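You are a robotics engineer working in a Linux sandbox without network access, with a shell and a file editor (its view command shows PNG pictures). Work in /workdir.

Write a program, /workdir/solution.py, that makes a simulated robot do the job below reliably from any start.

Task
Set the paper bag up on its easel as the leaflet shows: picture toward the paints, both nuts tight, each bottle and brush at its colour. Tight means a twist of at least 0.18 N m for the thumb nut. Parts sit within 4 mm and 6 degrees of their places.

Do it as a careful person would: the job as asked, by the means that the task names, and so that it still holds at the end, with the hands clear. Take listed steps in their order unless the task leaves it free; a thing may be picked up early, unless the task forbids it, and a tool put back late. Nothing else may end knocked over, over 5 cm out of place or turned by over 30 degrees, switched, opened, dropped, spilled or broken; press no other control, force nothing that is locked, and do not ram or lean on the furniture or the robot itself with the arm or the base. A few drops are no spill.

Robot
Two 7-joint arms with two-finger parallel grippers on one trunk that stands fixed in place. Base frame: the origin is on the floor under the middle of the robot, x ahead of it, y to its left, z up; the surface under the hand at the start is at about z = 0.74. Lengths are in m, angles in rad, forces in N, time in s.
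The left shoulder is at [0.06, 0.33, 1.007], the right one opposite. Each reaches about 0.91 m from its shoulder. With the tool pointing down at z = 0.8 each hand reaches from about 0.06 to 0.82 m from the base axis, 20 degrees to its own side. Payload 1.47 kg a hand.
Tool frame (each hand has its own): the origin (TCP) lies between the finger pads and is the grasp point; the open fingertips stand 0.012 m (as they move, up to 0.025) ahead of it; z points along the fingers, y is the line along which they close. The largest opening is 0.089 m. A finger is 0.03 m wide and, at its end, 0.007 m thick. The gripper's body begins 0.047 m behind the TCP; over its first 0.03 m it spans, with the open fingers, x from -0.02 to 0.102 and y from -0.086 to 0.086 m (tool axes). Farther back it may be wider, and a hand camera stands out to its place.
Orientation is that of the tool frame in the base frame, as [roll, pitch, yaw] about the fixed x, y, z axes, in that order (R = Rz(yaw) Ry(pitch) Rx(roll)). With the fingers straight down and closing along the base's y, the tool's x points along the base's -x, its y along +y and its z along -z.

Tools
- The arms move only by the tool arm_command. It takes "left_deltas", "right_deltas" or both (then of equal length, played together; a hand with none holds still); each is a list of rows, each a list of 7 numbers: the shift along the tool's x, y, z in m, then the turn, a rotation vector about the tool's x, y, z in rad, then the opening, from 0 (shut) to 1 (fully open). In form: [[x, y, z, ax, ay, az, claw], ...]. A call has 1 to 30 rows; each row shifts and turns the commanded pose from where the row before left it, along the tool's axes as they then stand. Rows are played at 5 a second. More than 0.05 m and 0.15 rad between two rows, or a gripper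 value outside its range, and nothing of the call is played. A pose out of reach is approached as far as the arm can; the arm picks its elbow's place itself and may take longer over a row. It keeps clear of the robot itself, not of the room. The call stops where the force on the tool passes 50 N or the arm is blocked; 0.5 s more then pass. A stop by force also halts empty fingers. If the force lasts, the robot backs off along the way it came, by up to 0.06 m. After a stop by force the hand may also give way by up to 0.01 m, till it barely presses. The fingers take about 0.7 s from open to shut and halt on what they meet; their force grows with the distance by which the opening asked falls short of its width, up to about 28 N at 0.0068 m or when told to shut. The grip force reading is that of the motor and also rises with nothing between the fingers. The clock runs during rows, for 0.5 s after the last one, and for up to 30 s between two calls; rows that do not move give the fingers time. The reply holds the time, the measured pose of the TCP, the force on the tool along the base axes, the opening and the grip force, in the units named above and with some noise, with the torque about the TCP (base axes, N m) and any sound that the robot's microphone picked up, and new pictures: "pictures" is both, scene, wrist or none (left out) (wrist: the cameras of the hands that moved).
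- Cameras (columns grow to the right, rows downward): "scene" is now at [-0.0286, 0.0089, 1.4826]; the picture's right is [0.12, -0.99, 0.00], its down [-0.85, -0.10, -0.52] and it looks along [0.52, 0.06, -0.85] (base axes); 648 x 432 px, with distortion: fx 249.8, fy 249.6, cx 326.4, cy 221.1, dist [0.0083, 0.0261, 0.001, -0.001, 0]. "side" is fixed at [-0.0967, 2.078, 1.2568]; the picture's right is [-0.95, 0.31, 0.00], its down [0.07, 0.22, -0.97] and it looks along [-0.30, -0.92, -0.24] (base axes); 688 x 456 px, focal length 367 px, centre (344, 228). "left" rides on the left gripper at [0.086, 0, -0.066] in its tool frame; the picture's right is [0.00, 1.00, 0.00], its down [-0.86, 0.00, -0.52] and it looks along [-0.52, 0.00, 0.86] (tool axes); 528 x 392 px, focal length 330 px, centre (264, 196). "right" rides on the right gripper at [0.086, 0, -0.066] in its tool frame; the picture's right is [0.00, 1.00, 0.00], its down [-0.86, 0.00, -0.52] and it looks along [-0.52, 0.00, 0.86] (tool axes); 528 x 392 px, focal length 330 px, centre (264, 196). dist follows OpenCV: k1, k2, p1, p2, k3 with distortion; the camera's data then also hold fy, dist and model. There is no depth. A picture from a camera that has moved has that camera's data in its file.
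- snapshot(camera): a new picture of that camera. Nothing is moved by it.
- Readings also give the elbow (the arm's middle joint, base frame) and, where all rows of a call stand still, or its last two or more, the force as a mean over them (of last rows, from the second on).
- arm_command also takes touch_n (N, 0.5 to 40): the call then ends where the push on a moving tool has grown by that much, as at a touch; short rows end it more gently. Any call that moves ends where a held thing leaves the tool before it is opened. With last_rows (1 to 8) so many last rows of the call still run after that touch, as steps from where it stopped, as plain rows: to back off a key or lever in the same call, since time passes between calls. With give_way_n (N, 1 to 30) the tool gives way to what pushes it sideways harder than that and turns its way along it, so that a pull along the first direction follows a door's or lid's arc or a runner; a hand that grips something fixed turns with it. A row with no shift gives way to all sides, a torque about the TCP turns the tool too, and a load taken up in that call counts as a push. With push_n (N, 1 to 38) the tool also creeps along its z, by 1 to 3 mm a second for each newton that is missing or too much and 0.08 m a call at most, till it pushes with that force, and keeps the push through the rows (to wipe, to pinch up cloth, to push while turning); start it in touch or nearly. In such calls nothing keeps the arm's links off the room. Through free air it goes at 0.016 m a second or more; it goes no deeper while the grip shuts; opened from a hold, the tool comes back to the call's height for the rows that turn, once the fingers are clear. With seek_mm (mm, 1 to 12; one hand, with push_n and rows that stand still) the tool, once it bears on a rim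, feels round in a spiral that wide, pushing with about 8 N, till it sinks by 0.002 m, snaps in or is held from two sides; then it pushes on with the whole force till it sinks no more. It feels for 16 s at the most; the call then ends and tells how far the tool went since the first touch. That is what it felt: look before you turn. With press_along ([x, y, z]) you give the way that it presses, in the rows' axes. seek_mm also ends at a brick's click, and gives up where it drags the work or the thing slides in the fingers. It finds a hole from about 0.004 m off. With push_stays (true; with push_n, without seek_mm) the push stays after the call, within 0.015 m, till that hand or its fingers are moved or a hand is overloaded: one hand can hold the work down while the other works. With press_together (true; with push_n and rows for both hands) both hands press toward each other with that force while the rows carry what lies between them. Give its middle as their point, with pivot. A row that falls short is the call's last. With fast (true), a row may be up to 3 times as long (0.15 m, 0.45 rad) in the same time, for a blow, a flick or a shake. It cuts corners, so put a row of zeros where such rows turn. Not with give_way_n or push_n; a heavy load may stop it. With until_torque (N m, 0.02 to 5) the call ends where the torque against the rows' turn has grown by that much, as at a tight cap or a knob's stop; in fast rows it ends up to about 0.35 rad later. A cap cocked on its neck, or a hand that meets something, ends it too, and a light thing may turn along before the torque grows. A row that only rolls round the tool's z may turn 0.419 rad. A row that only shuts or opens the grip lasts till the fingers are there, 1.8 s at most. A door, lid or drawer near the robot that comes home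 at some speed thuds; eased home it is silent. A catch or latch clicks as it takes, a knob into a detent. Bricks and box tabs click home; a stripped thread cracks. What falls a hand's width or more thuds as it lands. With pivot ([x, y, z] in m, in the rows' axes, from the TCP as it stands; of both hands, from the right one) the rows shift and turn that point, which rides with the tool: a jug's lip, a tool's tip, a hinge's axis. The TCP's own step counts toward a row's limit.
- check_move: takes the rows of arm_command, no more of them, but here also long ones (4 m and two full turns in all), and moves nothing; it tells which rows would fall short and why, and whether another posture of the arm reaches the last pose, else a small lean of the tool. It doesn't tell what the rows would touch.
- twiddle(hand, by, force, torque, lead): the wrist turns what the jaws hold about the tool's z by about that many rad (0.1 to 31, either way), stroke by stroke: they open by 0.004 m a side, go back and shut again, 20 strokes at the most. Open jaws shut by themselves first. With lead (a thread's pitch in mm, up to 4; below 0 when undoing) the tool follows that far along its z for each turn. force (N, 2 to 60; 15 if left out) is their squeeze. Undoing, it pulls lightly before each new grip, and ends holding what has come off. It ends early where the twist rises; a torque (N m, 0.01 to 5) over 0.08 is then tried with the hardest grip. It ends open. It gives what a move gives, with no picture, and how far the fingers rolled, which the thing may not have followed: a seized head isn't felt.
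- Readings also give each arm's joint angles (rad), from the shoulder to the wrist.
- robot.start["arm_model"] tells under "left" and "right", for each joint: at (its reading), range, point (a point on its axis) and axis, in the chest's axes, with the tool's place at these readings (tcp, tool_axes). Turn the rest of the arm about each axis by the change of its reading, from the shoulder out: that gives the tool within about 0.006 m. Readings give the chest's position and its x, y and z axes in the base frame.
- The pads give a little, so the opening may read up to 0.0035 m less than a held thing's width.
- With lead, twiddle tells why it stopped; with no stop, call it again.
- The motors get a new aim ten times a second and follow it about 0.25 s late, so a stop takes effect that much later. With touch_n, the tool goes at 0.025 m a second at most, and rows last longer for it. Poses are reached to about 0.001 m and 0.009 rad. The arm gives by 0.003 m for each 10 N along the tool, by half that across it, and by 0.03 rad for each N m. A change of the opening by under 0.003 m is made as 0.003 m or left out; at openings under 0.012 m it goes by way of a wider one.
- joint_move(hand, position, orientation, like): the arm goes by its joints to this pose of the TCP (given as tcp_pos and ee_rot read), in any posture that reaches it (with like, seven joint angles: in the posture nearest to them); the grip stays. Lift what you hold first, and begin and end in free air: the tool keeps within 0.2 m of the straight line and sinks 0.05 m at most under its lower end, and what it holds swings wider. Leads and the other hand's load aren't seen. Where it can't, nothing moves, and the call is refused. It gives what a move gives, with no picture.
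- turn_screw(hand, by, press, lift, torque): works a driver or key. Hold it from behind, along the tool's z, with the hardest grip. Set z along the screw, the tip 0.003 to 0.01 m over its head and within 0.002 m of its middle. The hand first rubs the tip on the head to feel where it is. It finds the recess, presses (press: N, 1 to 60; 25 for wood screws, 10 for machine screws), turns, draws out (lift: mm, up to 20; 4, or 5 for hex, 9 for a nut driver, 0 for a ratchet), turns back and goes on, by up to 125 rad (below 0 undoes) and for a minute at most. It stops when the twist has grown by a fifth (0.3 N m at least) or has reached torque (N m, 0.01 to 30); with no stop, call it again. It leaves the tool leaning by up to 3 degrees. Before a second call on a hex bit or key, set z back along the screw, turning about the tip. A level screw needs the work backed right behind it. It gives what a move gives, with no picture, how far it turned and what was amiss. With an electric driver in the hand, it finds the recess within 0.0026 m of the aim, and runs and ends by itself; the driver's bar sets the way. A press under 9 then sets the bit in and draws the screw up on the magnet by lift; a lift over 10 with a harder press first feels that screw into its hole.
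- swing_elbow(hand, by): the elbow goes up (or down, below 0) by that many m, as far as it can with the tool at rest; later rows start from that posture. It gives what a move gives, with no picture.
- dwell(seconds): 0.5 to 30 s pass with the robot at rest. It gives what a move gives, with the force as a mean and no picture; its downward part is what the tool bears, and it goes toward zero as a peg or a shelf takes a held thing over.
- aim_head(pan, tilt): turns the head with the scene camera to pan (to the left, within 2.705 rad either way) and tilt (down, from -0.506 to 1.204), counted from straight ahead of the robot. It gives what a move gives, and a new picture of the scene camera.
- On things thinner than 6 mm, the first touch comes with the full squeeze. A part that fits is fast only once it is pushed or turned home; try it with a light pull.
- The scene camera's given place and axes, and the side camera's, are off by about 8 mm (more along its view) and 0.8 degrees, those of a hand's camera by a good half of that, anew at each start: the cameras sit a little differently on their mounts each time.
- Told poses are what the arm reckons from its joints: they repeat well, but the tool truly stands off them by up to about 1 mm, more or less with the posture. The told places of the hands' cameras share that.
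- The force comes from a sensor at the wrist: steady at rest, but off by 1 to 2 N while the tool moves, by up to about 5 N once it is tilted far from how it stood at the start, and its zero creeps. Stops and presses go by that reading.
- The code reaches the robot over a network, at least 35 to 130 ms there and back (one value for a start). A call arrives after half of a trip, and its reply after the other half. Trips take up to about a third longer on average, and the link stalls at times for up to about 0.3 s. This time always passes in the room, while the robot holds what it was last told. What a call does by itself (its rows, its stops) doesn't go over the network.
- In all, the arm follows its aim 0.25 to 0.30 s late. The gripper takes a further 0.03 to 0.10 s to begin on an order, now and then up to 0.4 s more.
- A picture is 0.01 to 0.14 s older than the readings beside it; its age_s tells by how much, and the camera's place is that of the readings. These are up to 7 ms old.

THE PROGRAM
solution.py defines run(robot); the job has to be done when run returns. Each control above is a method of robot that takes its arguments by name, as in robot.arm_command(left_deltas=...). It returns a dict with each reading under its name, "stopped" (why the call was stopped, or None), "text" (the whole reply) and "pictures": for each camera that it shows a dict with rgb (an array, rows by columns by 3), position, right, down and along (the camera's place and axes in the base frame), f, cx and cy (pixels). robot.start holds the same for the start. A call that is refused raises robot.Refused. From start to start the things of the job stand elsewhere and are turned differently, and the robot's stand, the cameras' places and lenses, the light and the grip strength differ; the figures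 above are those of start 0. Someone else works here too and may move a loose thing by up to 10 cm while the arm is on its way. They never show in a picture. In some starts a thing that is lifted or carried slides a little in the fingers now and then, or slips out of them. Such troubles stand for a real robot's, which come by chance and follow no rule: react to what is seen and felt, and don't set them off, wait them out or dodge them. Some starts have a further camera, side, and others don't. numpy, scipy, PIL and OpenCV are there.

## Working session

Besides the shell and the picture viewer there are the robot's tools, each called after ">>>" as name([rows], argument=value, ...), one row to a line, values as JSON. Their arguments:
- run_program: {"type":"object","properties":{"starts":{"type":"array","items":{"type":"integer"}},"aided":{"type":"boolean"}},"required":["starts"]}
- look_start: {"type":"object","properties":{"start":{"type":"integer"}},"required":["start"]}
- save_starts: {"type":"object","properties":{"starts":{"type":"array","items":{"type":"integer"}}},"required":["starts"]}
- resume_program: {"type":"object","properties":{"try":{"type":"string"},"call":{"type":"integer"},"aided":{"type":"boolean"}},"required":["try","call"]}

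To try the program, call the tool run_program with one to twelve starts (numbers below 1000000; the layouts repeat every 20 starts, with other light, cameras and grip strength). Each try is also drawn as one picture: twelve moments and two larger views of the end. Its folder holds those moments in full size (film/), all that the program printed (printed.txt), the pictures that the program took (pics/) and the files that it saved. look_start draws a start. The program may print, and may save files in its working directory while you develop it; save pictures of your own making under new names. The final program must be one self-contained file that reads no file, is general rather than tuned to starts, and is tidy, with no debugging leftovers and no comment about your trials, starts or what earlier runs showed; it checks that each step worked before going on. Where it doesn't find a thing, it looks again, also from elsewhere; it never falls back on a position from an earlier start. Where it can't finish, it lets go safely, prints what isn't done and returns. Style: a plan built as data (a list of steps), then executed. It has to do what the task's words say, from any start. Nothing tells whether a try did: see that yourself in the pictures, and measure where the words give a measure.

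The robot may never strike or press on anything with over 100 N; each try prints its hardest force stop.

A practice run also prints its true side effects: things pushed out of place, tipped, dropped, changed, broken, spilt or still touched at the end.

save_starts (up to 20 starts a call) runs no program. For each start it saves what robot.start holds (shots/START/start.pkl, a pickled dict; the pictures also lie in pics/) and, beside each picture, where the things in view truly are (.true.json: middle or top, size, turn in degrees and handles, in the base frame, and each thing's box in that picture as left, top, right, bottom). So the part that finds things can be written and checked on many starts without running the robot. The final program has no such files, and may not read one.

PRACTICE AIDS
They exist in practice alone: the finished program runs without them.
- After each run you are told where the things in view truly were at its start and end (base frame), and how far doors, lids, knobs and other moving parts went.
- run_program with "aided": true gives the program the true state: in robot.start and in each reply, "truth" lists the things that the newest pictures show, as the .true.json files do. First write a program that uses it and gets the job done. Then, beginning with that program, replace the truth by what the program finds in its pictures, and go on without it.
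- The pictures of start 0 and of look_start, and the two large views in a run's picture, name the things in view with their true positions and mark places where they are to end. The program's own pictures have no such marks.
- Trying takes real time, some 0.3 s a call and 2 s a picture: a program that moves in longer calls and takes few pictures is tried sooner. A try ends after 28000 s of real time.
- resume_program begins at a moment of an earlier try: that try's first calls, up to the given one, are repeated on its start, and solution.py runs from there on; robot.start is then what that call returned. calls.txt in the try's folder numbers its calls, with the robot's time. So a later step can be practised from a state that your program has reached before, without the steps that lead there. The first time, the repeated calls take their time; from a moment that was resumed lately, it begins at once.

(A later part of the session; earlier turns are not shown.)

```bash
cd /workdir; cat src/a_geom.py src/b_kit.py
```

```text
"""Sets the paper bag up on its easel as the leaflet shows.

Every part has a small rigid model.  The models are fitted to the hand cameras'
pictures, grips and paths are chosen against them, and each part is seated by
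sight and touch and checked afterwards.  Lengths are in mm, angles in degrees,
poses are 4x4 matrices in the robot's base frame.
"""
from functools import cache, cached_property
from itertools import product
from types import SimpleNamespace

import cv2
import numpy as np
from numpy.linalg import inv, norm
from scipy.spatial.transform import Rotation

EYE = np.eye(4)
X, Y, Z = np.eye(3)
RANDOM = np.random.default_rng(0)


class Trouble(Exception):
    """A step did not go as planned."""


# ------------------------------------------------------------------ geometry

def twist(step):
    """Pose(s) from a shift and a rotation vector, given as six numbers each."""
    step = np.asarray(step, float)
    pose = np.tile(EYE, step.shape[:-1] + (1, 1))
    turns = Rotation.from_rotvec(step[..., 3:].reshape(-1, 3), degrees=True)
    pose[..., :3, :3] = turns.as_matrix().reshape(step.shape[:-1] + (3, 3))
    pose[..., :3, 3] = step[..., :3]
    return pose


def untwist(pose):
    turns = Rotation.from_matrix(pose[..., :3, :3].reshape(-1, 3, 3)).as_rotvec(degrees=True)
    return np.concatenate([pose[..., :3, 3], turns.reshape(pose.shape[:-2] + (3,))], -1)


def shift(x=0.0, y=0.0, z=0.0):
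    return twist([x, y, z, 0, 0, 0])


def turn(axis, angle):
    return twist([0, 0, 0, *(axis * angle)])


def rotate(pose, vectors):
    return np.asarray(vectors) @ np.swapaxes(pose[..., :3, :3], -1, -2)


def carry(pose, points):
    return rotate(pose, points) + pose[..., None, :3, 3]


def unit(vectors):
    return vectors / np.maximum(norm(vectors, axis=-1, keepdims=True), 1e-9)


def dot(a, b):
    return np.einsum('...i,...i', a, b)


def angle_between(a, b):
    return np.degrees(np.arccos(np.clip(dot(unit(a), unit(b)), -1, 1)))


def heading(pose):
    return np.degrees(np.arctan2(pose[1, 0] - pose[0, 1], pose[0, 0] + pose[1, 1]))


def levelled(pose):
    return shift(*pose[:3, 3]) @ turn(Z, heading(pose))


def ring(diameter, sides, at=(0, 0)):
    angles = (np.arange(sides) + 0.5) * 2 * np.pi / sides
    return np.c_[np.cos(angles), np.sin(angles)] * diameter / 2 + at


def oblong(xs, ys):
    return np.array([(xs[0], ys[0]), (xs[1], ys[0]), (xs[1], ys[1]), (xs[0], ys[1])], float)


def span(size, middle=0.0):
    return middle - size / 2, middle + size / 2


def edge(a, b, face, other_face=None, smooth=False):
    """Samples along an edge: point, step, both faces' normals, and if it shows as an outline only."""
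    a, b = np.asarray(a, float), np.asarray(b, float)
    count = max(1, round(norm(b - a) / 3))
    points = a + (np.arange(count)[:, None] + 0.5) / count * (b - a)
    rest = np.r_[(b - a) / count, face, face if other_face is None else other_face, smooth]
    return np.c_[points, np.tile(rest, (count, 1))]


def loop(outline, z, face=Z, frame=EYE):
    """Edge samples round a hole or a mark in a flat face."""
    corners = carry(frame, np.c_[outline, np.full(len(outline), z)])
    return np.vstack([edge(a, b, rotate(frame, face)) for a, b in zip(corners, np.roll(corners, -1, 0))])


class Prism:
    """A convex solid: an outline drawn out along frame's z, with its planes, edges and painted skin."""

    def __init__(self, outline, zs, colour=None, smooth=False, drawn=True, frame=EYE):
        self.colour = colour
        low, high = (carry(frame, np.c_[outline, np.full(len(outline), z)]) for z in zs)
        self.corners, up, rise = np.vstack([low, high]), frame[:3, 2], high[0] - low[0]
        sides = np.roll(low, -1, 0) - low
        normals = unit(np.cross(sides, up))
        faces = np.vstack([normals[np.linspace(0, len(low), 8, endpoint=False).astype(int)], up, -up])
        self.planes = np.c_[faces, -(self.corners @ faces.T).max(0)]
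        edges, self.patches = [], []
        middle = low.mean(0)
        for a, side, normal, before in zip(low, sides, normals, np.roll(normals, 1, 0)):
            edges += [edge(a, a + rise, normal, before, smooth), edge(a, a + side, normal, -up),
                      edge(a + rise, a + rise + side, normal, up)]
            self.patches += [(a, side, rise, normal, 1), (middle, a - middle, a + side - middle, -up, 0.5),
                             (middle + rise, a - middle, a + side - middle, up, 0.5)]
        self.edges = np.vstack(edges)
        self.drawn = drawn

    def skin(self, count):
        """Evenly scattered surface samples: point, normal, area."""
        areas = np.array([share * norm(np.cross(u, v)) for _, u, v, _, share in self.patches])
        rows = []
        for k, i in enumerate(np.searchsorted(np.cumsum(areas), (np.arange(count) + 0.5) / count * areas.sum())):
            a, u, v, normal, share = self.patches[i]
            s, t = (0.5 + k * np.array([0.7549, 0.5698])) % 1
            if share < 1 and s + t > 1:
                s, t = 1 - s, 1 - t
            rows.append(np.r_[a + s * u + t * v, normal, areas.sum() / count])
        return np.array(rows)


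def box(xs, ys, zs, colour=None, drawn=True):
    return Prism(oblong(xs, ys), zs, colour, drawn=drawn)


def drum(diameter, zs, colour=None, drawn=True):
    return Prism(ring(diameter, 24), zs, colour, smooth=True, drawn=drawn)


class Shape:
    """Prisms that make up one rigid thing, with the further edges on their faces."""

    def __init__(self, prisms, lines=()):
        self.planes = np.array([prism.planes for prism in prisms])
        self.corners = np.vstack([prism.corners for prism in prisms])
        self.middle = (self.corners.min(0) + self.corners.max(0)) / 2
        self.rims = np.vstack([prism.edges[::3, :3] for prism in prisms] + [self.corners])
        edges = np.vstack([np.zeros((0, 13))] + [prism.edges for prism in prisms if prism.drawn] + list(lines))
        for out, back in ((6, 9), (9, 6)):
            beside = edges[:, :3] + 0.3 * edges[:, out:out + 3] - 0.1 * edges[:, back:back + 3]
            edges = edges[gaps(self.planes, beside).min(-1) > 0]
        self.edges = edges
        self.skins = [(prism.colour, prism.skin(120)) for prism in prisms if prism.colour]
        self.skins = [(colour, skin[gaps(self.planes, skin[:, :3] + 0.3 * skin[:, 3:6]).min(-1) > 0])
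                      for colour, skin in self.skins]


def gaps(planes, points):
    """How far each point is outside each solid."""
    flat, widest = points.reshape(-1, 3), -np.inf
    for face in np.swapaxes(planes, 0, 1):
        widest = np.maximum(widest, flat @ face[:, :3].T + face[:, 3])
    return widest.reshape(points.shape[:-1] + (len(planes),))


def clearance(balls, radii, planes):
    """The least distance to the solids, for each set of balls; anything over 60 counts as 60."""
    least = np.full(len(balls), 60.0)
    for first in range(0, len(balls), 24):
        some = balls[first:first + 24]
        bounds = np.array(list(product(*zip(some.min((0, 1)), some.max((0, 1))))))
        near = planes[(planes[..., :3] @ bounds.T + planes[..., 3:]).min(-1).max(-1) < 60 + radii.max()]
        if len(near):
            apart = gaps(near.astype(np.float32), some.astype(np.float32)).min(-1) - radii
            least[first:first + 24] = np.minimum(apart.min(-1), 60)
    return least


def entry(planes, origin, points):
    """The share of the way from origin to each point at which it first enters a solid."""
    first = np.full(len(points), np.inf)
    for solid in planes:
        start = solid[:, :3] @ origin + solid[:, 3]
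        rate = solid[:, :3] @ (points - origin).T + 1e-9
        shares = -start[:, None] / rate
        enter = np.where(rate < 0, shares, 0).max(0)
        first = np.where((enter < np.where(rate > 0, shares, np.inf).min(0)) & (enter < first), enter, first)
    return first


class Body:
    """A shape at a pose, which rides on its parent if it has one.  local is None while it is not found."""

    def __init__(self, shape, local=None, parent=None):
        self.shape, self.local, self.parent = shape, local, parent

    @property
    def pose(self):
        return self.local if self.parent is None else self.parent.pose @ self.local

    def put(self, pose, parent=None):
        self.local, self.parent = pose if parent is None else inv(parent.pose) @ pose, parent

    @property
    def planes(self):
        return self.shape.planes @ inv(self.pose)

    @property
    def middle(self):
        return carry(self.pose, self.shape.middle)[0]


def planes_of(bodies):
    return np.concatenate([np.zeros((0, 10, 4))] + [body.planes for body in bodies])


# ------------------------------------------------------------------ the hand

DOWN = np.diag([-1.0, 1, -1, 1])
LENS = shift(86, 0, -66) @ turn(Y, -31.2) @ turn(Z, 90)
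WIDE_OPEN = 89


def fingertip(opening):
    """How far the fingertips stand ahead of the tool's point."""
    return np.sqrt(55 ** 2 - (opening / 2 - 9) ** 2) - 29.9


@cache
def hand(opening):
    """The gripper as boxes, and the same filled with balls for measuring clearances."""
    tip, pad = fingertip(opening), opening / 2
    finger = [(15, 0, 6.5, -14, 0), (15, 0, 13, -48, -14), (15, 3, 23, -68, -42), (8, 15, 45, -92, -58)]
    boxes = [((-x, x), sorted([side * (pad + inner), side * (pad + outer)]), (tip + back, tip + front))
             for x, inner, outer, back, front in finger for side in (1, -1)]
    boxes += [(span(46), span(100), (-80, -47)), (span(74), span(104), (-150, -80)),
              ((-60, -37), span(40), (-120, -80)), ((72, 114), span(28), (-100, -60)),
              ((37, 85), span(12), (-135, -90)), (span(84), span(84), (-290, -150))]
    balls = []
    for limits in np.array(boxes, float):
        sizes = limits[:, 1] - limits[:, 0]
        radius = min(sizes.min() / 2, 25)
        counts = np.ceil((sizes - 2 * radius) / max(1.3 * radius, 7)).astype(int) + 1
        steps = [np.linspace(low + radius, high - radius, count) for (low, high), count in zip(limits, counts)]
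        balls += [(*centre, radius) for centre in product(*steps)] + [(*corner, 0) for corner in product(*limits)]
    return SimpleNamespace(shape=Shape([box(*limits, drawn=False) for limits in boxes]), balls=np.array(balls))


def hand_clearance(tools, opening, planes):
    balls = hand(round(opening)).balls
    return clearance(carry(tools, balls[:, :3]), balls[:, 3], planes)


def grips_on(shape, width, spots, yaws, pitches, depths, sides=(0,), play=8):
    """The ways to hold a shape: the tool's pose in its frame, the jaws' width, their play, and a cost."""
    ways = np.array(list(product(range(len(spots)), yaws, pitches, depths, sides)), float)
    spot, none = np.array(spots, float)[ways[:, 0].astype(int)], np.zeros(len(ways))
    tools = (twist(np.c_[spot, none, none, ways[:, 1]]) @ twist(np.c_[none, none, none, none, -ways[:, 2], none])
             @ DOWN @ twist(np.c_[ways[:, 4], none, ways[:, 3] - fingertip(width), none, none, none]))
    pad = np.array(list(product(np.arange(-13, 14, 2), [width / 2 - 1], fingertip(width) - np.arange(1, 38, 2))))
    area = 4.0 * (gaps(shape.planes, carry(tools, pad)).min(-1) < 0).sum(-1)
    fit = (area >= 40) & (hand_clearance(tools, width + 2 * play, shape.planes) > min(play, 4) - 1)
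    cost = 150 / np.maximum(area, 1) + norm(spot[:, :2], axis=1) / 60 + 4 / play
    return [SimpleNamespace(tool=tool, width=width, play=play, cost=price) for tool, price in zip(tools[fit], cost[fit])]


# ------------------------------------------------------------------- the kit
# Each thing has its origin in the middle of its underside, x to the back of the easel and y to the left.

TABLE_HEIGHT, BOARD_THICKNESS, RACK_TOP, RACK_FLOOR = 740, 9, 22, 4
BASE_TOP, WELL_FLOOR, POST_X, POST_Y, WELL_X = 30, 10, 35, 73.5, -35
POST_HEIGHT, STUD_HEIGHT, BAR_THICKNESS, NUT_HEIGHT, NUT_RISE = 191, 21, 10, 14, 6
POST_TOP = WELL_FLOOR + POST_HEIGHT
WELLS = {'red': (100, 33.4, (190, 60, 50)), 'green': (40, 33.4, (60, 110, 75)),
         'black': (-55, 13, (60, 60, 60)), 'blue': (-105, 13, (70, 100, 180))}
FACING_FRONT = turn(Y, -90)
ALL_ROUND, PITCHES = range(0, 360, 30), range(-80, 81, 10)

BASE_OUTLINE = oblong(span(140), span(270))
BASE_HOLES = [(outline, (110, 80, 50)) for outline in
              [oblong(span(24.8, POST_X), span(24.8, y)) for y in (POST_Y, -POST_Y)]
              + [ring(size, 24, (WELL_X, y)) for y, size, _ in WELLS.values()]]
BASE_MARKS = [(oblong(span(7.9, -62.6), span(23.4, y)), rgb) for y, _, rgb in WELLS.values()]
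BASE = Shape([Prism(BASE_OUTLINE, (0, BASE_TOP))], [loop(outline, BASE_TOP) for outline, _ in BASE_HOLES + BASE_MARKS])

BOARD = Shape([box(span(330, -20), span(820), (-BOARD_THICKNESS, 0))])
RACKS = Shape([box(span(50, -35), span(180, 280), (0, RACK_TOP)), box(span(60, 70), span(220, 280), (0, RACK_TOP)),
               box(span(40, 70), span(150, -275), (0, RACK_TOP))])
TABLE = Shape([box((-235, 600), span(2000), (-99, -BOARD_THICKNESS), drawn=False)])
KEEP_OUT = [Shape([box(*limits, drawn=False)]) for limits in
            [((185, 600), (-600, 150), (-9, 270)), ((-20, 600), (465, 900), (-9, 115)), ((270, 600), span(2000), (-9, 999))]]
UNSURVEYED = Shape([box((-235, 185), span(1000), (0, 110), drawn=False)])


class Kind:
    """A kind of part: how it can be held and lie, which turns about z leave it alike, and if it can be flipped."""

    def __init__(self, shape, grips, rests, yaws=(0, 180), flips=False):
        self.shape, self.grips, self.rests, self.yaws, self.flips = shape, grips, np.array(rests), yaws, flips
        self.round = yaws is ALL_ROUND


@cache
def upright():
    half, groove, top = 11.8, 3.4, POST_HEIGHT
    shape = Shape([box((-half, -groove), span(2 * half), (0, top), 'pine'), box((groove, half), span(2 * half), (0, top), 'pine'),
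                   box(span(2 * groove), span(12), (20, top), drawn=False), box(span(2 * groove), span(2 * half), (0, 20)),
                   drum(6, (top, top + STUD_HEIGHT))])
    grips = grips_on(shape, 24, [(0, 0, 175), (0, 0, 150), (0, 0, 110)], range(0, 360, 90), PITCHES, [18])
    return Kind(shape, grips, [EYE, turn(Y, 90), turn(Y, 90) @ turn(Z, 90)])


@cache
def bag():
    handle = [(170, -29.5), (190, -29.5), (205, -23), (214, -8), (214, 8), (205, 23), (190, 29.5), (170, 29.5)]
    shape = Shape([box(span(4.8), span(132.6), (0, 170)), Prism(np.array(handle), span(5), drawn=False, frame=FACING_FRONT)],
                  [loop(oblong((10, 160), span(119.6)), 2.4, frame=FACING_FRONT)])
    grips = grips_on(shape, 5, [(0, y, 165) for y in (-30, 0, 30)], (90, 270), PITCHES, [14])
    by_handle = grips_on(shape, 5, [(0, y, 204) for y in (-12, 0, 12)], (90, 270), PITCHES, [12, 20])
    for grip in by_handle:
        grip.cost += 2.5
    return Kind(shape, grips + by_handle, [turn(Y, 90), turn(Y, -90)], yaws=(0,))


@cache
def bar():
    zs = 0, BAR_THICKNESS
    shape = Shape([box(xs, span(77), zs, 'teal') for xs in ((-13.9, -6), (6, 13.9))]
                  + [box(span(27.8), ys, zs, 'teal') for ys in ((-98, -38.5), (38.5, 98))],
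                  [loop(ring(7.8, 12, (0, y)), z, face) for y in (POST_Y, -POST_Y) for z, face in zip(zs, (-Z, Z))])
    pitches, depths = range(-50, 51, 10), np.arange(-12, 4, 1.5)
    grips = grips_on(shape, 28, [(0, y, 5) for y in (-50, -25, 0, 25, 50)], (90, 270), pitches, depths)
    by_rail = grips_on(shape, 8, [(-10, 0, 5), (10, 0, 5)], (90, 270), pitches, depths, play=2.6)
    return Kind(shape, grips + by_rail, [EYE, turn(Y, 90)], flips=True)


@cache
def nut():
    zs = 0, NUT_HEIGHT
    shape = Shape([drum(27.6, zs, 'ochre')], [loop(ring(6, 12), z, face) for z, face in zip(zs, (-Z, Z))])
    grips = grips_on(shape, 27, [(0, 0, 7)], ALL_ROUND, range(-60, 61, 10), (-2, 0.5, 3, 5.2), (-7, 0, 7), play=7)
    return Kind(shape, grips, [EYE, turn(Y, 45), turn(Y, 90)], yaws=ALL_ROUND, flips=True)


@cache
def bottle(colour):
    shape = Shape([drum(32, (0, 70), colour), drum(25.5, (70, 100), 'white')])
    grips = (grips_on(shape, 25.5, [(0, 0, 90)], ALL_ROUND, range(-30, 31, 10), [9])
             + grips_on(shape, 32, [(0, 0, 62)], ALL_ROUND, PITCHES, [10, 14]))
    return Kind(shape, grips, [EYE, turn(Y, 90)], yaws=ALL_ROUND)


@cache
def brush(colour):
    shape = Shape([drum(12, (0, 104), colour), drum(10.5, (104, 129)), drum(10, (129, 150), drawn=False)])
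    grips = grips_on(shape, 12, [(0, 0, 100), (0, 0, 85)], ALL_ROUND, PITCHES, [4, 10])
    return Kind(shape, grips, [turn(Y, 90)], yaws=ALL_ROUND)


class Part(Body):
    """A part with its place on the base, the heights over that at which it enters and is clear, and its rack."""

    def __init__(self, name, sort, place, depth, clear, rack=None):
        super().__init__(sort.shape)
        self.name, self.kind, self.place, self.depth, self.clear = name, sort, shift(*place), depth, clear
        self.rack = rack and shift(*rack, RACK_FLOOR)
        self.seated = self.tight = False


def kit():
    well, groove = BASE_TOP - WELL_FLOOR, POST_TOP - BASE_TOP
    nut_z, stud = POST_TOP + BAR_THICKNESS + NUT_RISE, STUD_HEIGHT - BAR_THICKNESS - NUT_RISE
    parts = [Part('right upright', upright(), (POST_X, -POST_Y, WELL_FLOOR), well, well + 14, (-35, 235)),
             Part('left upright', upright(), (POST_X, POST_Y, WELL_FLOOR), well, well + 14, (-35, 325)),
             Part('bag', bag(), (POST_X, 0, BASE_TOP), groove, groove + STUD_HEIGHT + 10, (71, 280)),
             Part('bar', bar(), (POST_X, 0, POST_TOP), STUD_HEIGHT, 53),
             Part('left nut', nut(), (POST_X, POST_Y, nut_z), stud, stud + 14),
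             Part('right nut', nut(), (POST_X, -POST_Y, nut_z), stud, stud + 14)]
    parts += [Part(f'{colour} bottle', bottle(colour), (WELL_X, WELLS[colour][0], WELL_FLOOR), well, well + 14)
              for colour in ('red', 'green')]
    parts += [Part(f'{colour} brush', brush(colour), (WELL_X, WELLS[colour][0], WELL_FLOOR), well, well + 14, (70, y))
              for colour, y in (('black', -315), ('blue', -235))]
    return {part.name: part for part in parts}
```

```bash
cd /workdir; cat src/c_vision.py src/d_arm.py
```

```text
# -------------------------------------------------------------------- vision

def ramp(values, low, high):
    return np.clip((values - low) / (high - low), 0, 1)


class View:
    """One picture, with where it was taken from and what of the robot stood in it."""

    def __init__(self, picture, mount, blinds=()):
        self.rgb, self.focal = picture['rgb'], picture['f']
        self.centre = np.array([picture['cx'], picture['cy']]) - 0.5
        if 'dist' in picture:
            def lens(fy):
                return np.array([[self.focal, 0, self.centre[0]], [0, fy, self.centre[1]], [0, 0, 1]])
            self.rgb = cv2.undistort(self.rgb, lens(picture.get('fy', self.focal)), np.array(picture['dist']),
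                                     None, lens(self.focal))
        axes = np.column_stack([picture['right'], picture['down'], picture['along']])
        self.told = twist([*np.multiply(picture['position'], 1000), *Rotation.from_matrix(axes).as_rotvec(True)])
        self.mount, self.local, self.blinds = mount, EYE, list(blinds)
        self.size = np.array(self.rgb.shape[1::-1])

    @property
    def camera(self):
        return self.told @ self.mount.local @ self.local

    def pixels(self, local):
        return self.centre + self.focal * local[..., :2] / np.maximum(local[..., 2:], 1)

    def project(self, points):
        return self.pixels(carry(inv(self.camera), points))

    def inside(self, pixels, border=3):
        return ((pixels > border) & (pixels < self.size - 1 - border)).all(-1)

    def index(self, pixels):
        cells = np.clip(pixels + 0.5, 0, self.size - 1).astype(int)
        return cells[..., 1], cells[..., 0]

    def depth(self, bodies):
        """Picture of the depth at which the given bodies or the robot block the sight."""
        size = self.size // 4
        grid = np.mgrid[:size[1], :size[0]][::-1].reshape(2, -1).T * 4 + 1.5
        rays = carry(self.camera, np.c_[(grid - self.centre) / self.focal, np.ones(len(grid))])
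        depth = entry(planes_of(self.blinds + list(bodies)), self.camera[:3, 3], rays)
        return cv2.resize(np.minimum(depth, 9999).reshape(size[::-1]).astype(np.float32), tuple(self.size),
                          interpolation=cv2.INTER_NEAREST)

    @cached_property
    def slopes(self):
        """Colour gradients along the columns and the rows, relative to the brightness there."""
        smooth = cv2.GaussianBlur(self.rgb.astype(np.float32), (0, 0), 0.7)
        level = cv2.GaussianBlur(smooth.mean(2), (0, 0), 2.5)[..., None] + 35
        return [cv2.Sobel(smooth, -1, *order) / 8 / level for order in ((1, 0), (0, 1))]

    @cached_property
    def ridges(self):
        """For sharp and for rough matching: how well each pixel lies on an edge of each of 8 directions."""
        sharp = []
        for angle in np.arange(8) * np.pi / 8:
            cos, sin = np.float32(np.cos(angle)), np.float32(np.sin(angle))
            across = norm(self.slopes[1] * cos - self.slopes[0] * sin, axis=2)
            along = norm(self.slopes[0] * cos + self.slopes[1] * sin, axis=2)
            strength = np.maximum(across - along, 0)
            sharp.append(strength / (strength + 0.06))
        rough = [cv2.GaussianBlur(cv2.dilate(layer, np.ones((3, 3))), (0, 0), 2) for layer in sharp]
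        return np.array(sharp, np.float16), np.array(rough, np.float16)

    @cached_property
    def colours(self):
        """For each colour of the kit: a picture that is 1 where it shows and -1 where it does not."""
        hue, sat, value = cv2.split(cv2.cvtColor(cv2.blur(self.rgb, (2, 2), anchor=(0, 0)).astype(np.float32),
                                                 cv2.COLOR_RGB2HSV))
        light = value / np.percentile(value, 80)

        def tint(middle, width, least):
            off = np.abs((hue - middle + 180) % 360 - 180)
            return ramp(off, width + 4, width - 4) * ramp(sat, least - 0.06, least + 0.06) * ramp(light, 0.08, 0.16)

        dark = ramp(light, 0.42, 0.3) * ramp(sat, 0.5, 0.35)
        shown = {'teal': tint(183, 22, 0.35), 'ochre': tint(39, 9, 0.72), 'blue': tint(222, 20, 0.45),
                 'red': np.maximum(tint(2, 14, 0.55), 0.6 * dark), 'green': np.maximum(tint(140, 30, 0.35), 0.6 * dark),
                 'black': dark, 'white': ramp(sat, 0.22, 0.14) * ramp(light, 0.4, 0.7),
                 'pine': tint(35, 10, 0.25) * (0.5 + 0.25 * ramp(light, 0.9, 1.1))}
        return {name: (2 * share - 1).astype(np.float16) for name, share in shown.items()}


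def drawn_edges(edges, to_camera, view):
    """Points in the camera's frame, pixels, steps in the picture, and which samples face the camera."""
    local = carry(to_camera, edges[:, :3])
    eye = inv(to_camera)[..., None, :3, 3] - edges[:, :3]
    one, other = dot(eye, edges[:, 6:9]) > 0, dot(eye, edges[:, 9:12]) > 0
    pixels = view.pixels(local)
    steps = view.pixels(local + rotate(to_camera, edges[:, 3:6])) - pixels
    shown = np.where(edges[:, 12] > 0, one != other, one | other) & (local[..., 2] > 20) & view.inside(pixels)
    return local, pixels, steps, shown


def match(shape, poses, sights, rough):
    """How well the shape at each pose explains the edges and colours in the (view, depth) pairs."""
    score = np.zeros(len(poses))
    thin = max(1, len(shape.edges) // (250 if rough else 600)) | 1
    for view, depth in sights:
        to_camera = inv(view.camera) @ poses
        local, pixels, steps, shown = drawn_edges(shape.edges[::thin], to_camera, view)
        cells = view.index(pixels)
        way = np.round(np.arctan2(steps[..., 1], steps[..., 0]) * 8 / np.pi).astype(int) % 8
        fit = view.ridges[rough][(way, *cells)] - (0.3 if rough else 0.2)
        score += thin * dot(fit * (shown & (local[..., 2] < depth[cells] + 4)), np.minimum(norm(steps, axis=-1), 9))
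        for colour, skin in shape.skins:
            local = carry(to_camera, skin[:, :3])
            pixels, ahead = view.pixels(local), np.maximum(local[..., 2], 40)
            cells = view.index(pixels)
            area = np.maximum(-dot(rotate(to_camera, skin[:, 3:6]), local), 0) * skin[:, 6] * view.focal ** 2 / ahead ** 3
            score += 0.04 * dot(area * (view.inside(pixels) & (ahead < depth[cells] + 4)), view.colours[colour][cells])
    return score


def climb(shape, pose, frame, spread, sights, rounds=8):
    """The best matching pose near the given one; spread tells how far it may be off along frame's axes."""
    spread = np.asarray(spread, float)
    mean, scatter = np.zeros(6), np.eye(6)
    for k in range(rounds):
        trials = np.vstack([np.zeros(6), mean, RANDOM.multivariate_normal(mean, scatter, 240 if k else 480)])
        poses = frame @ twist(trials * spread) @ inv(frame) @ pose
        scores = match(shape, poses, sights, rough=k < rounds / 2)
        order = np.argsort(-scores + 0.004 * abs(scores.max()) * dot(trials, trials))
        elite = trials[order[:16]]
        mean, scatter = elite[:8].mean(0), 0.8 * np.cov(elite.T) + 0.2 * scatter
    return poses[order[0]], scores[order[0]]


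def edge_offsets(body, view, blockers, reach):
    """Visible edge samples of a body, with how far off and how strong the picture's nearest edge is."""
    local, pixels, steps, shown = drawn_edges(body.shape.edges, inv(view.camera) @ body.pose, view)
    eye = view.camera[:3, 3]
    points = carry(body.pose, body.shape.edges[shown, :3])
    free = entry(planes_of(blockers + view.blinds) + [0, 0, 0, 0.8], eye, points) > 1 - 1.5 / norm(points - eye, axis=1)
    local, pixels, steps = local[shown][free], pixels[shown][free], steps[shown][free]
    if not len(local):
        return SimpleNamespace(local=local, normal=pixels, **dict.fromkeys(('offset', 'length', 'strength'), np.zeros(0)))
    along = unit(steps)
    normal = along[:, ::-1] * [1, -1]
    offsets = np.arange(-reach - 0.5, reach + 0.6, 0.5)
    slope = 0
    for side in (-1, 0, 1):
        spots = (pixels + side * along)[:, None] + offsets[:, None] * normal[:, None]
        parts = [cv2.remap(layer, spots.astype(np.float32), None, cv2.INTER_CUBIC) for layer in view.slopes]
        slope = slope + (parts[0] * normal[:, :1, None] + parts[1] * normal[:, 1:, None]) / 3
    profile = norm(slope, axis=2)
    left, middle, right = profile[:, :-2], profile[:, 1:-1], profile[:, 2:]
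    worth = ((middle >= left) & (middle > right)) * middle / (middle + 0.05) * np.exp(-(offsets[1:-1] / reach) ** 2)
    best = np.arange(len(local)), worth.argmax(1)
    fine = (left[best] - right[best]) / np.minimum(left[best] - 2 * middle[best] + right[best], -1e-9) / 4
    return SimpleNamespace(local=local, normal=normal, offset=offsets[1:-1][best[1]] + np.clip(fine, -0.3, 0.3),
                           length=np.minimum(norm(steps, axis=1), 6),
                           strength=(worth[best] > 0) * ramp(middle[best], 0.012, 0.06))


def agreement(body, views, bodies):
    """The share of the body's visible edges that the pictures show, and their length in pixels."""
    found = [edge_offsets(body, view, bodies, 2) for view in views]
    length = sum(edges.length.sum() for edges in found)
    return sum(edges.length @ (np.minimum(3 * edges.strength, 1) * (abs(edges.offset) < 1.2)) for edges in found) / max(length, 1), length


def adjust(views, bodies, free, blockers=(), loose=(), reaches=(3, 3, 2, 2, 1.5, 1.5)):
    """Least squares fit of the bodies' edges to the pictures.

    free maps the bodies that may move to a frame and to how far they may be off along its axes;
    loose maps views and camera mounts to how far they may be off.  Returns each one's covariance.
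    """
    loose = dict(loose)
    slots = {thing: slice(6 * k, 6 * k + 6) for k, thing in enumerate([*free, *loose])}
    starts = {body: (body.local, inv(body.pose) @ frame) for body, (frame, _) in free.items()}
    prior = np.concatenate([spread for _, spread in free.values()] + list(loose.values())).astype(float) ** -2
    state = np.concatenate([np.zeros(6 * len(free))] + [untwist(thing.local) for thing in loose])
    solids = list(dict.fromkeys([*bodies, *blockers]))
    for reach in reaches:
        slopes, offsets, weights = [], [], []
        for view, body in product(views, bodies):
            edges = edge_offsets(body, view, solids, reach)
            depth = edges.local[:, 2:]
            pull = np.c_[edges.normal, -dot(edges.normal, edges.local[:, :2] / depth)] * view.focal / depth
            slope = np.zeros((len(pull), len(state)))
            for thing in (body, body.parent, view, view.mount):
                if thing in slots:
                    to_frame = inv(thing.pose @ starts[thing][1]) @ view.camera if thing in free else EYE
                    lever, way = carry(to_frame, edges.local), rotate(to_frame, pull if thing in free else -pull)
                    slope[:, slots[thing]] = np.c_[way, np.radians(np.cross(lever, way))]
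            slopes.append(slope)
            offsets.append(edges.offset)
            weights.append(edges.strength * edges.length / 4)
        slope, offset, weight = np.vstack(slopes), np.concatenate(offsets), np.concatenate(weights)
        step = np.zeros(len(state))
        for scale in (reach, reach / 2, reach / 3):
            trusted = slope.T * weight / (1 + ((offset - slope @ step) / scale) ** 2) ** 2
            covariance = inv(trusted @ slope + np.diag(prior))
            step = covariance @ (trusted @ offset - prior * state)
        state += step
        for thing, slot in slots.items():
            local, frame = starts.get(thing, (EYE, EYE))
            thing.local = local @ frame @ twist(state[slot]) @ inv(frame)
    return {thing: covariance[slot, slot] for thing, slot in slots.items()}


def spot_base(view):
    """Where the base's pattern of holes and marks best fits the picture, and how well."""
    scale, size = 3, 380
    pattern = np.full((56, 100, 3), (150, 115, 75), np.float32)
    for outline, colour in [(BASE_OUTLINE, (225, 190, 135)), *BASE_HOLES, *BASE_MARKS]:
        corners = (outline[:, ::-1] / scale + (49.5, 27.5)) * 16
        cv2.fillConvexPoly(pattern, corners.round().astype(np.int32), colour, shift=4)
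    pattern = cv2.GaussianBlur(pattern, (0, 0), 0.8)
    grid = (np.mgrid[:size, :size].reshape(2, -1).T - size / 2) * scale
    best = -1, None
    for yaw in range(-88, 90, 4):
        plan = shift(550, 0, TABLE_HEIGHT + BOARD_THICKNESS) @ turn(Z, yaw)
        pixels = view.project(carry(plan, np.c_[grid, np.full(len(grid), BASE_TOP)])).astype(np.float32)
        above = cv2.remap(view.rgb, pixels.reshape(size, size, 2), None, cv2.INTER_LINEAR).astype(np.float32)
        fits = cv2.matchTemplate(above, pattern, cv2.TM_CCOEFF_NORMED)
        cell = np.unravel_index(np.nan_to_num(fits).argmax(), fits.shape)
        if fits[cell] > best[0]:
            best = fits[cell], plan @ shift(*(np.add(cell, (27.5, 49.5)) - size / 2) * scale)
    return best


# ------------------------------------------------------------------ the arms

UPPER_ARM, FOREARM, WRIST_OFFSET, HAND_LENGTH = 297.7, 351.2, 76, 247


def between(start, goal, pace, sweep, laps=0):
    """Poses on the straight way to goal, at most pace mm and sweep degrees apart; laps adds whole rolls."""
    change = inv(start) @ goal
    swing = unit(np.cross(Z, change[:3, 2])) * angle_between(Z, change[:3, 2])
    roll = heading(twist([0, 0, 0, *-swing]) @ change) + 360 * laps
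    count = int(max(norm(change[:3, 3]) / pace, np.hypot(norm(swing), roll) / sweep)) + 1
    shares = np.arange(1, count + 1)[:, None] / count
    return start @ twist(shares * [*change[:3, 3], *swing]) @ twist(shares * [0, 0, 0, 0, 0, roll])


class Arm:
    """One arm: its readings, the pose it was last told, and a model of what it can reach."""

    def __init__(self, robot, side):
        self.robot, self.side, self.sign = robot, side, 1 if side == 'left' else -1
        start = robot.start
        shoulder = np.array(start['arm_model'][side]['point'][1]) @ start['chest axes']
        self.shoulder = 1000 * (shoulder + start['chest position'])
        self.mount, self.held, self.parked = Body(None, EYE), None, False
        self.read(start)
        self.aim, self.lag, self.jaws = self.pose, EYE, self.opening

    def read(self, reply):
        def value(name):
            return np.array(reply[f'{self.side}_{name}'], float)
        self.pose = twist([*1000 * value('tcp_pos'), *Rotation.from_euler('xyz', value('ee_rot')).as_rotvec(True)])
        self.opening, self.elbow = min(1000 * float(value('opening')), WIDE_OPEN), 1000 * value('elbow')
        self.force, self.roll = value('wrist_force'), np.degrees(value('joint angles')[6])

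    def bodies(self):
        """The hand and the forearm as they stand."""
        reach = carry(self.pose, -HAND_LENGTH * Z)[0] - self.elbow
        slant = unit(np.cross(Z, reach)) * angle_between(Z, reach)
        forearm = Shape([box(span(130), span(130), (-50, norm(reach)), drawn=False)])
        return [Body(hand(round(self.opening)).shape, self.pose), Body(forearm, twist([*self.elbow, *slant]))]

    def posture(self, tools):
        """With the elbow up: the reach left over, the last joint's angle, the wrist's bend, elbow and wrist."""
        along = tools[..., :3, 2]
        hub = tools[..., :3, 3] - HAND_LENGTH * along
        fore = unit(hub - self.shoulder) - 0.3 * Z
        for _ in range(3):
            out = unit(fore - along * dot(fore, along)[..., None])
            wrist = hub - WRIST_OFFSET * out
            line = unit(wrist - self.shoulder)
            length = np.clip(norm(wrist - self.shoulder, axis=-1, keepdims=True), 60, UPPER_ARM + FOREARM - 1)
            ahead = (UPPER_ARM ** 2 - FOREARM ** 2 + length ** 2) / (2 * length)
            up = unit(Z - line * line[..., 2:])
            elbow = self.shoulder + ahead * line + np.sqrt(np.maximum(UPPER_ARM ** 2 - ahead ** 2, 0)) * up
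            inward = np.cross(np.cross(up, line), unit(wrist - elbow))
            fore = unit(unit(wrist - elbow) + 0.226 * inward)
        roll = self.sign * np.degrees(np.arctan2(dot(out, tools[..., :3, 1]), dot(out, tools[..., :3, 0])))
        bend = angle_between(fore, along) * np.where(dot(out, inward) < 0.35, 1, -1)
        return SimpleNamespace(slack=UPPER_ARM + FOREARM - norm(wrist - self.shoulder, axis=-1), roll=roll, bend=bend,
                               elbow=elbow, wrist=wrist)

    def strain(self, tools):
        """A cost for how awkward each pose is; infinite where it is out of reach."""
        at = self.posture(tools)
        fit = (at.slack > 6) & (at.slack < 505) & (at.bend > 10) & (at.bend < 150) & (abs(at.roll) < 166)
        cost = (25 / np.maximum(at.slack, 1) + ramp(at.slack, 440, 505) + 2 * ramp(at.bend, 35, 10)
                + ramp(abs(at.roll), 135, 166) + (angle_between(tools[..., :3, 2], -Z) / 45) ** 2)
        return np.where(fit, cost, np.inf)

    def clearance(self, tools, planes):
        """How far hand, forearm and load keep from the solids."""
        at = self.posture(tools)
        forearm = at.wrist[:, None] + np.linspace(0, 1, 6)[:, None] * (at.elbow - at.wrist)[:, None]
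        least = np.minimum(hand_clearance(tools, max(self.opening, self.jaws), planes),
                           clearance(forearm, np.full(6, 62), planes))
        if self.held:
            rims = self.held.shape.rims[::2]
            least = np.minimum(least, clearance(carry(tools @ self.held.local, rims), np.zeros(len(rims)), planes))
        return least

    def rows(self, poses):
        steps = untwist(inv([self.aim, *poses[:-1]]) @ poses)
        return np.c_[steps[:, :3] / 1000, np.radians(steps[:, 3:]), np.full(len(steps), self.jaws / WIDE_OPEN)].tolist()

    def can_follow(self, poses):
        some = np.array(poses)[::-1][::len(poses) // 28 + 1][::-1]
        return 'fall short' not in self.robot.check_move(**{f'{self.side}_deltas': self.rows(some)})['text']

    def play(self, poses, **until):
        """Moves through the poses, one row each.  Returns whether the touch or torque asked for ended it."""
        self.parked = False
        for first in range(0, len(poses), 30):
            some = np.array(poses[first:first + 30])
            way = [self.aim, *some]
            reply = self.robot.arm_command(**{f'{self.side}_deltas': self.rows(some)}, **until)
            self.read(reply)
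            self.aim, why = some[-1], reply['stopped'] or ''
            if 'now the measured' in reply['text'] or 'out of reach' in reply['text']:
                self.aim = self.pose
            elif why:
                passed = np.concatenate([between(a, b, 0.2, 1) for a, b in zip(way, way[1:])])
                self.aim = passed[norm(untwist(inv(self.pose @ self.lag) @ passed), axis=1).argmin()]
            if self.held and self.jaws == 0 and ('left the tool' in why or self.opening < 1):
                part, self.held = self.held, None
                part.put(None)
                raise Trouble(f'the {part.name} slipped out of the fingers')
            if why:
                if until and ('changed by as much' in why or 'torque grew' in why):
                    return True
                raise Trouble(why)
            off = untwist(inv(self.pose) @ self.aim)
            if norm(off[:3]) > 6 or norm(off[3:]) > 2.5 or 'out of reach' in reply['text']:
                self.aim = self.pose
                raise Trouble(f'the {self.side} hand fell short of its aim')
        self.lag = inv(self.pose) @ self.aim
        return False

    def glide(self, goal, pace=20, **until):
        """Goes straight to goal, allowing for how far the tool last stood off its aim."""
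        return self.play(between(self.aim, goal @ self.lag, pace, min(pace, 7)), **until)

    def grip(self, opening):
        self.jaws, lag = min(opening, WIDE_OPEN), self.lag
        self.play([self.aim])
        self.lag = lag

    def routes(self, start, goal, roll, planes, tries=60):
        """Yields clear ways from start to goal, the plainest first, as lists of (from, to, laps)."""
        top = max(start[2, 3], goal[2, 3])
        detours = [[]]
        for pull, rise in sorted(product((0, 70, 150), (0, 25, 60, 110, 170, 240)), key=sum):
            detours += [[shift(-pull, 0, top + rise - end[2, 3]) @ end for end in (start, goal)]]
        for _ in range(tries):
            detours += [[shift(*RANDOM.normal((-60, 0, 60), 70)) @ end for end in (start, goal)]]
        at_ends = self.clearance(np.array([start, goal]), planes)
        for detour, laps in product(detours, (0, 1, -1)):
            corners = [start, *detour, goal]
            legs = [(a, b, laps * (k == len(detour) // 2)) for k, (a, b) in enumerate(zip(corners, corners[1:]))]
            poses = np.concatenate([start[None]] + [between(a, b, 12, 4, extra) for a, b, extra in legs])
            at = self.posture(poses)
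            rolls = np.unwrap(at.roll, period=360)
            rolls += 360 * np.round((roll - rolls[0]) / 360)
            if (abs(rolls).max() > max(167, abs(rolls[0]) + 2) or abs(rolls[-1]) > 180
                    or at.slack.min() < min(4, at.slack[0] - 1) or at.slack.max() > max(515, at.slack[0] + 1)
                    or at.bend.min() < min(5, at.bend[0] - 1)):
                continue
            gone = np.r_[0, np.cumsum(norm(np.diff(poses[:, :3, 3], axis=0), axis=1))]
            needed = np.minimum(at_ends[0] + 0.2 * gone, at_ends[1] + 0.2 * (gone[-1] - gone)).clip(None, 20) - 1.5
            if all((self.clearance(poses[k::3], planes) >= needed[k::3]).all() for k in range(min(3, len(poses)))):
                yield legs

    def travel(self, goal, planes):
        """Goes to goal on a way that keeps clear of the solids."""
        pace = 30 if self.held else 45
        for raised in (False, True):
            for legs, _ in zip(self.routes(self.aim, goal, self.roll, planes), range(3)):
                poses = [pose for a, b, laps in legs for pose in [*between(a, b, pace, 8, laps), b]]
                if self.can_follow(poses):
                    self.play(poses)
                    self.aim = self.pose @ twist(0.75 * untwist(self.lag))
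                    self.lag = inv(self.pose) @ self.aim
                    return
            if not raised:
                self.read(self.robot.swing_elbow(hand=self.side, by=0.3))
                self.aim, self.lag = self.pose, EYE
        raise Trouble(f'the {self.side} hand has no clear way')
```

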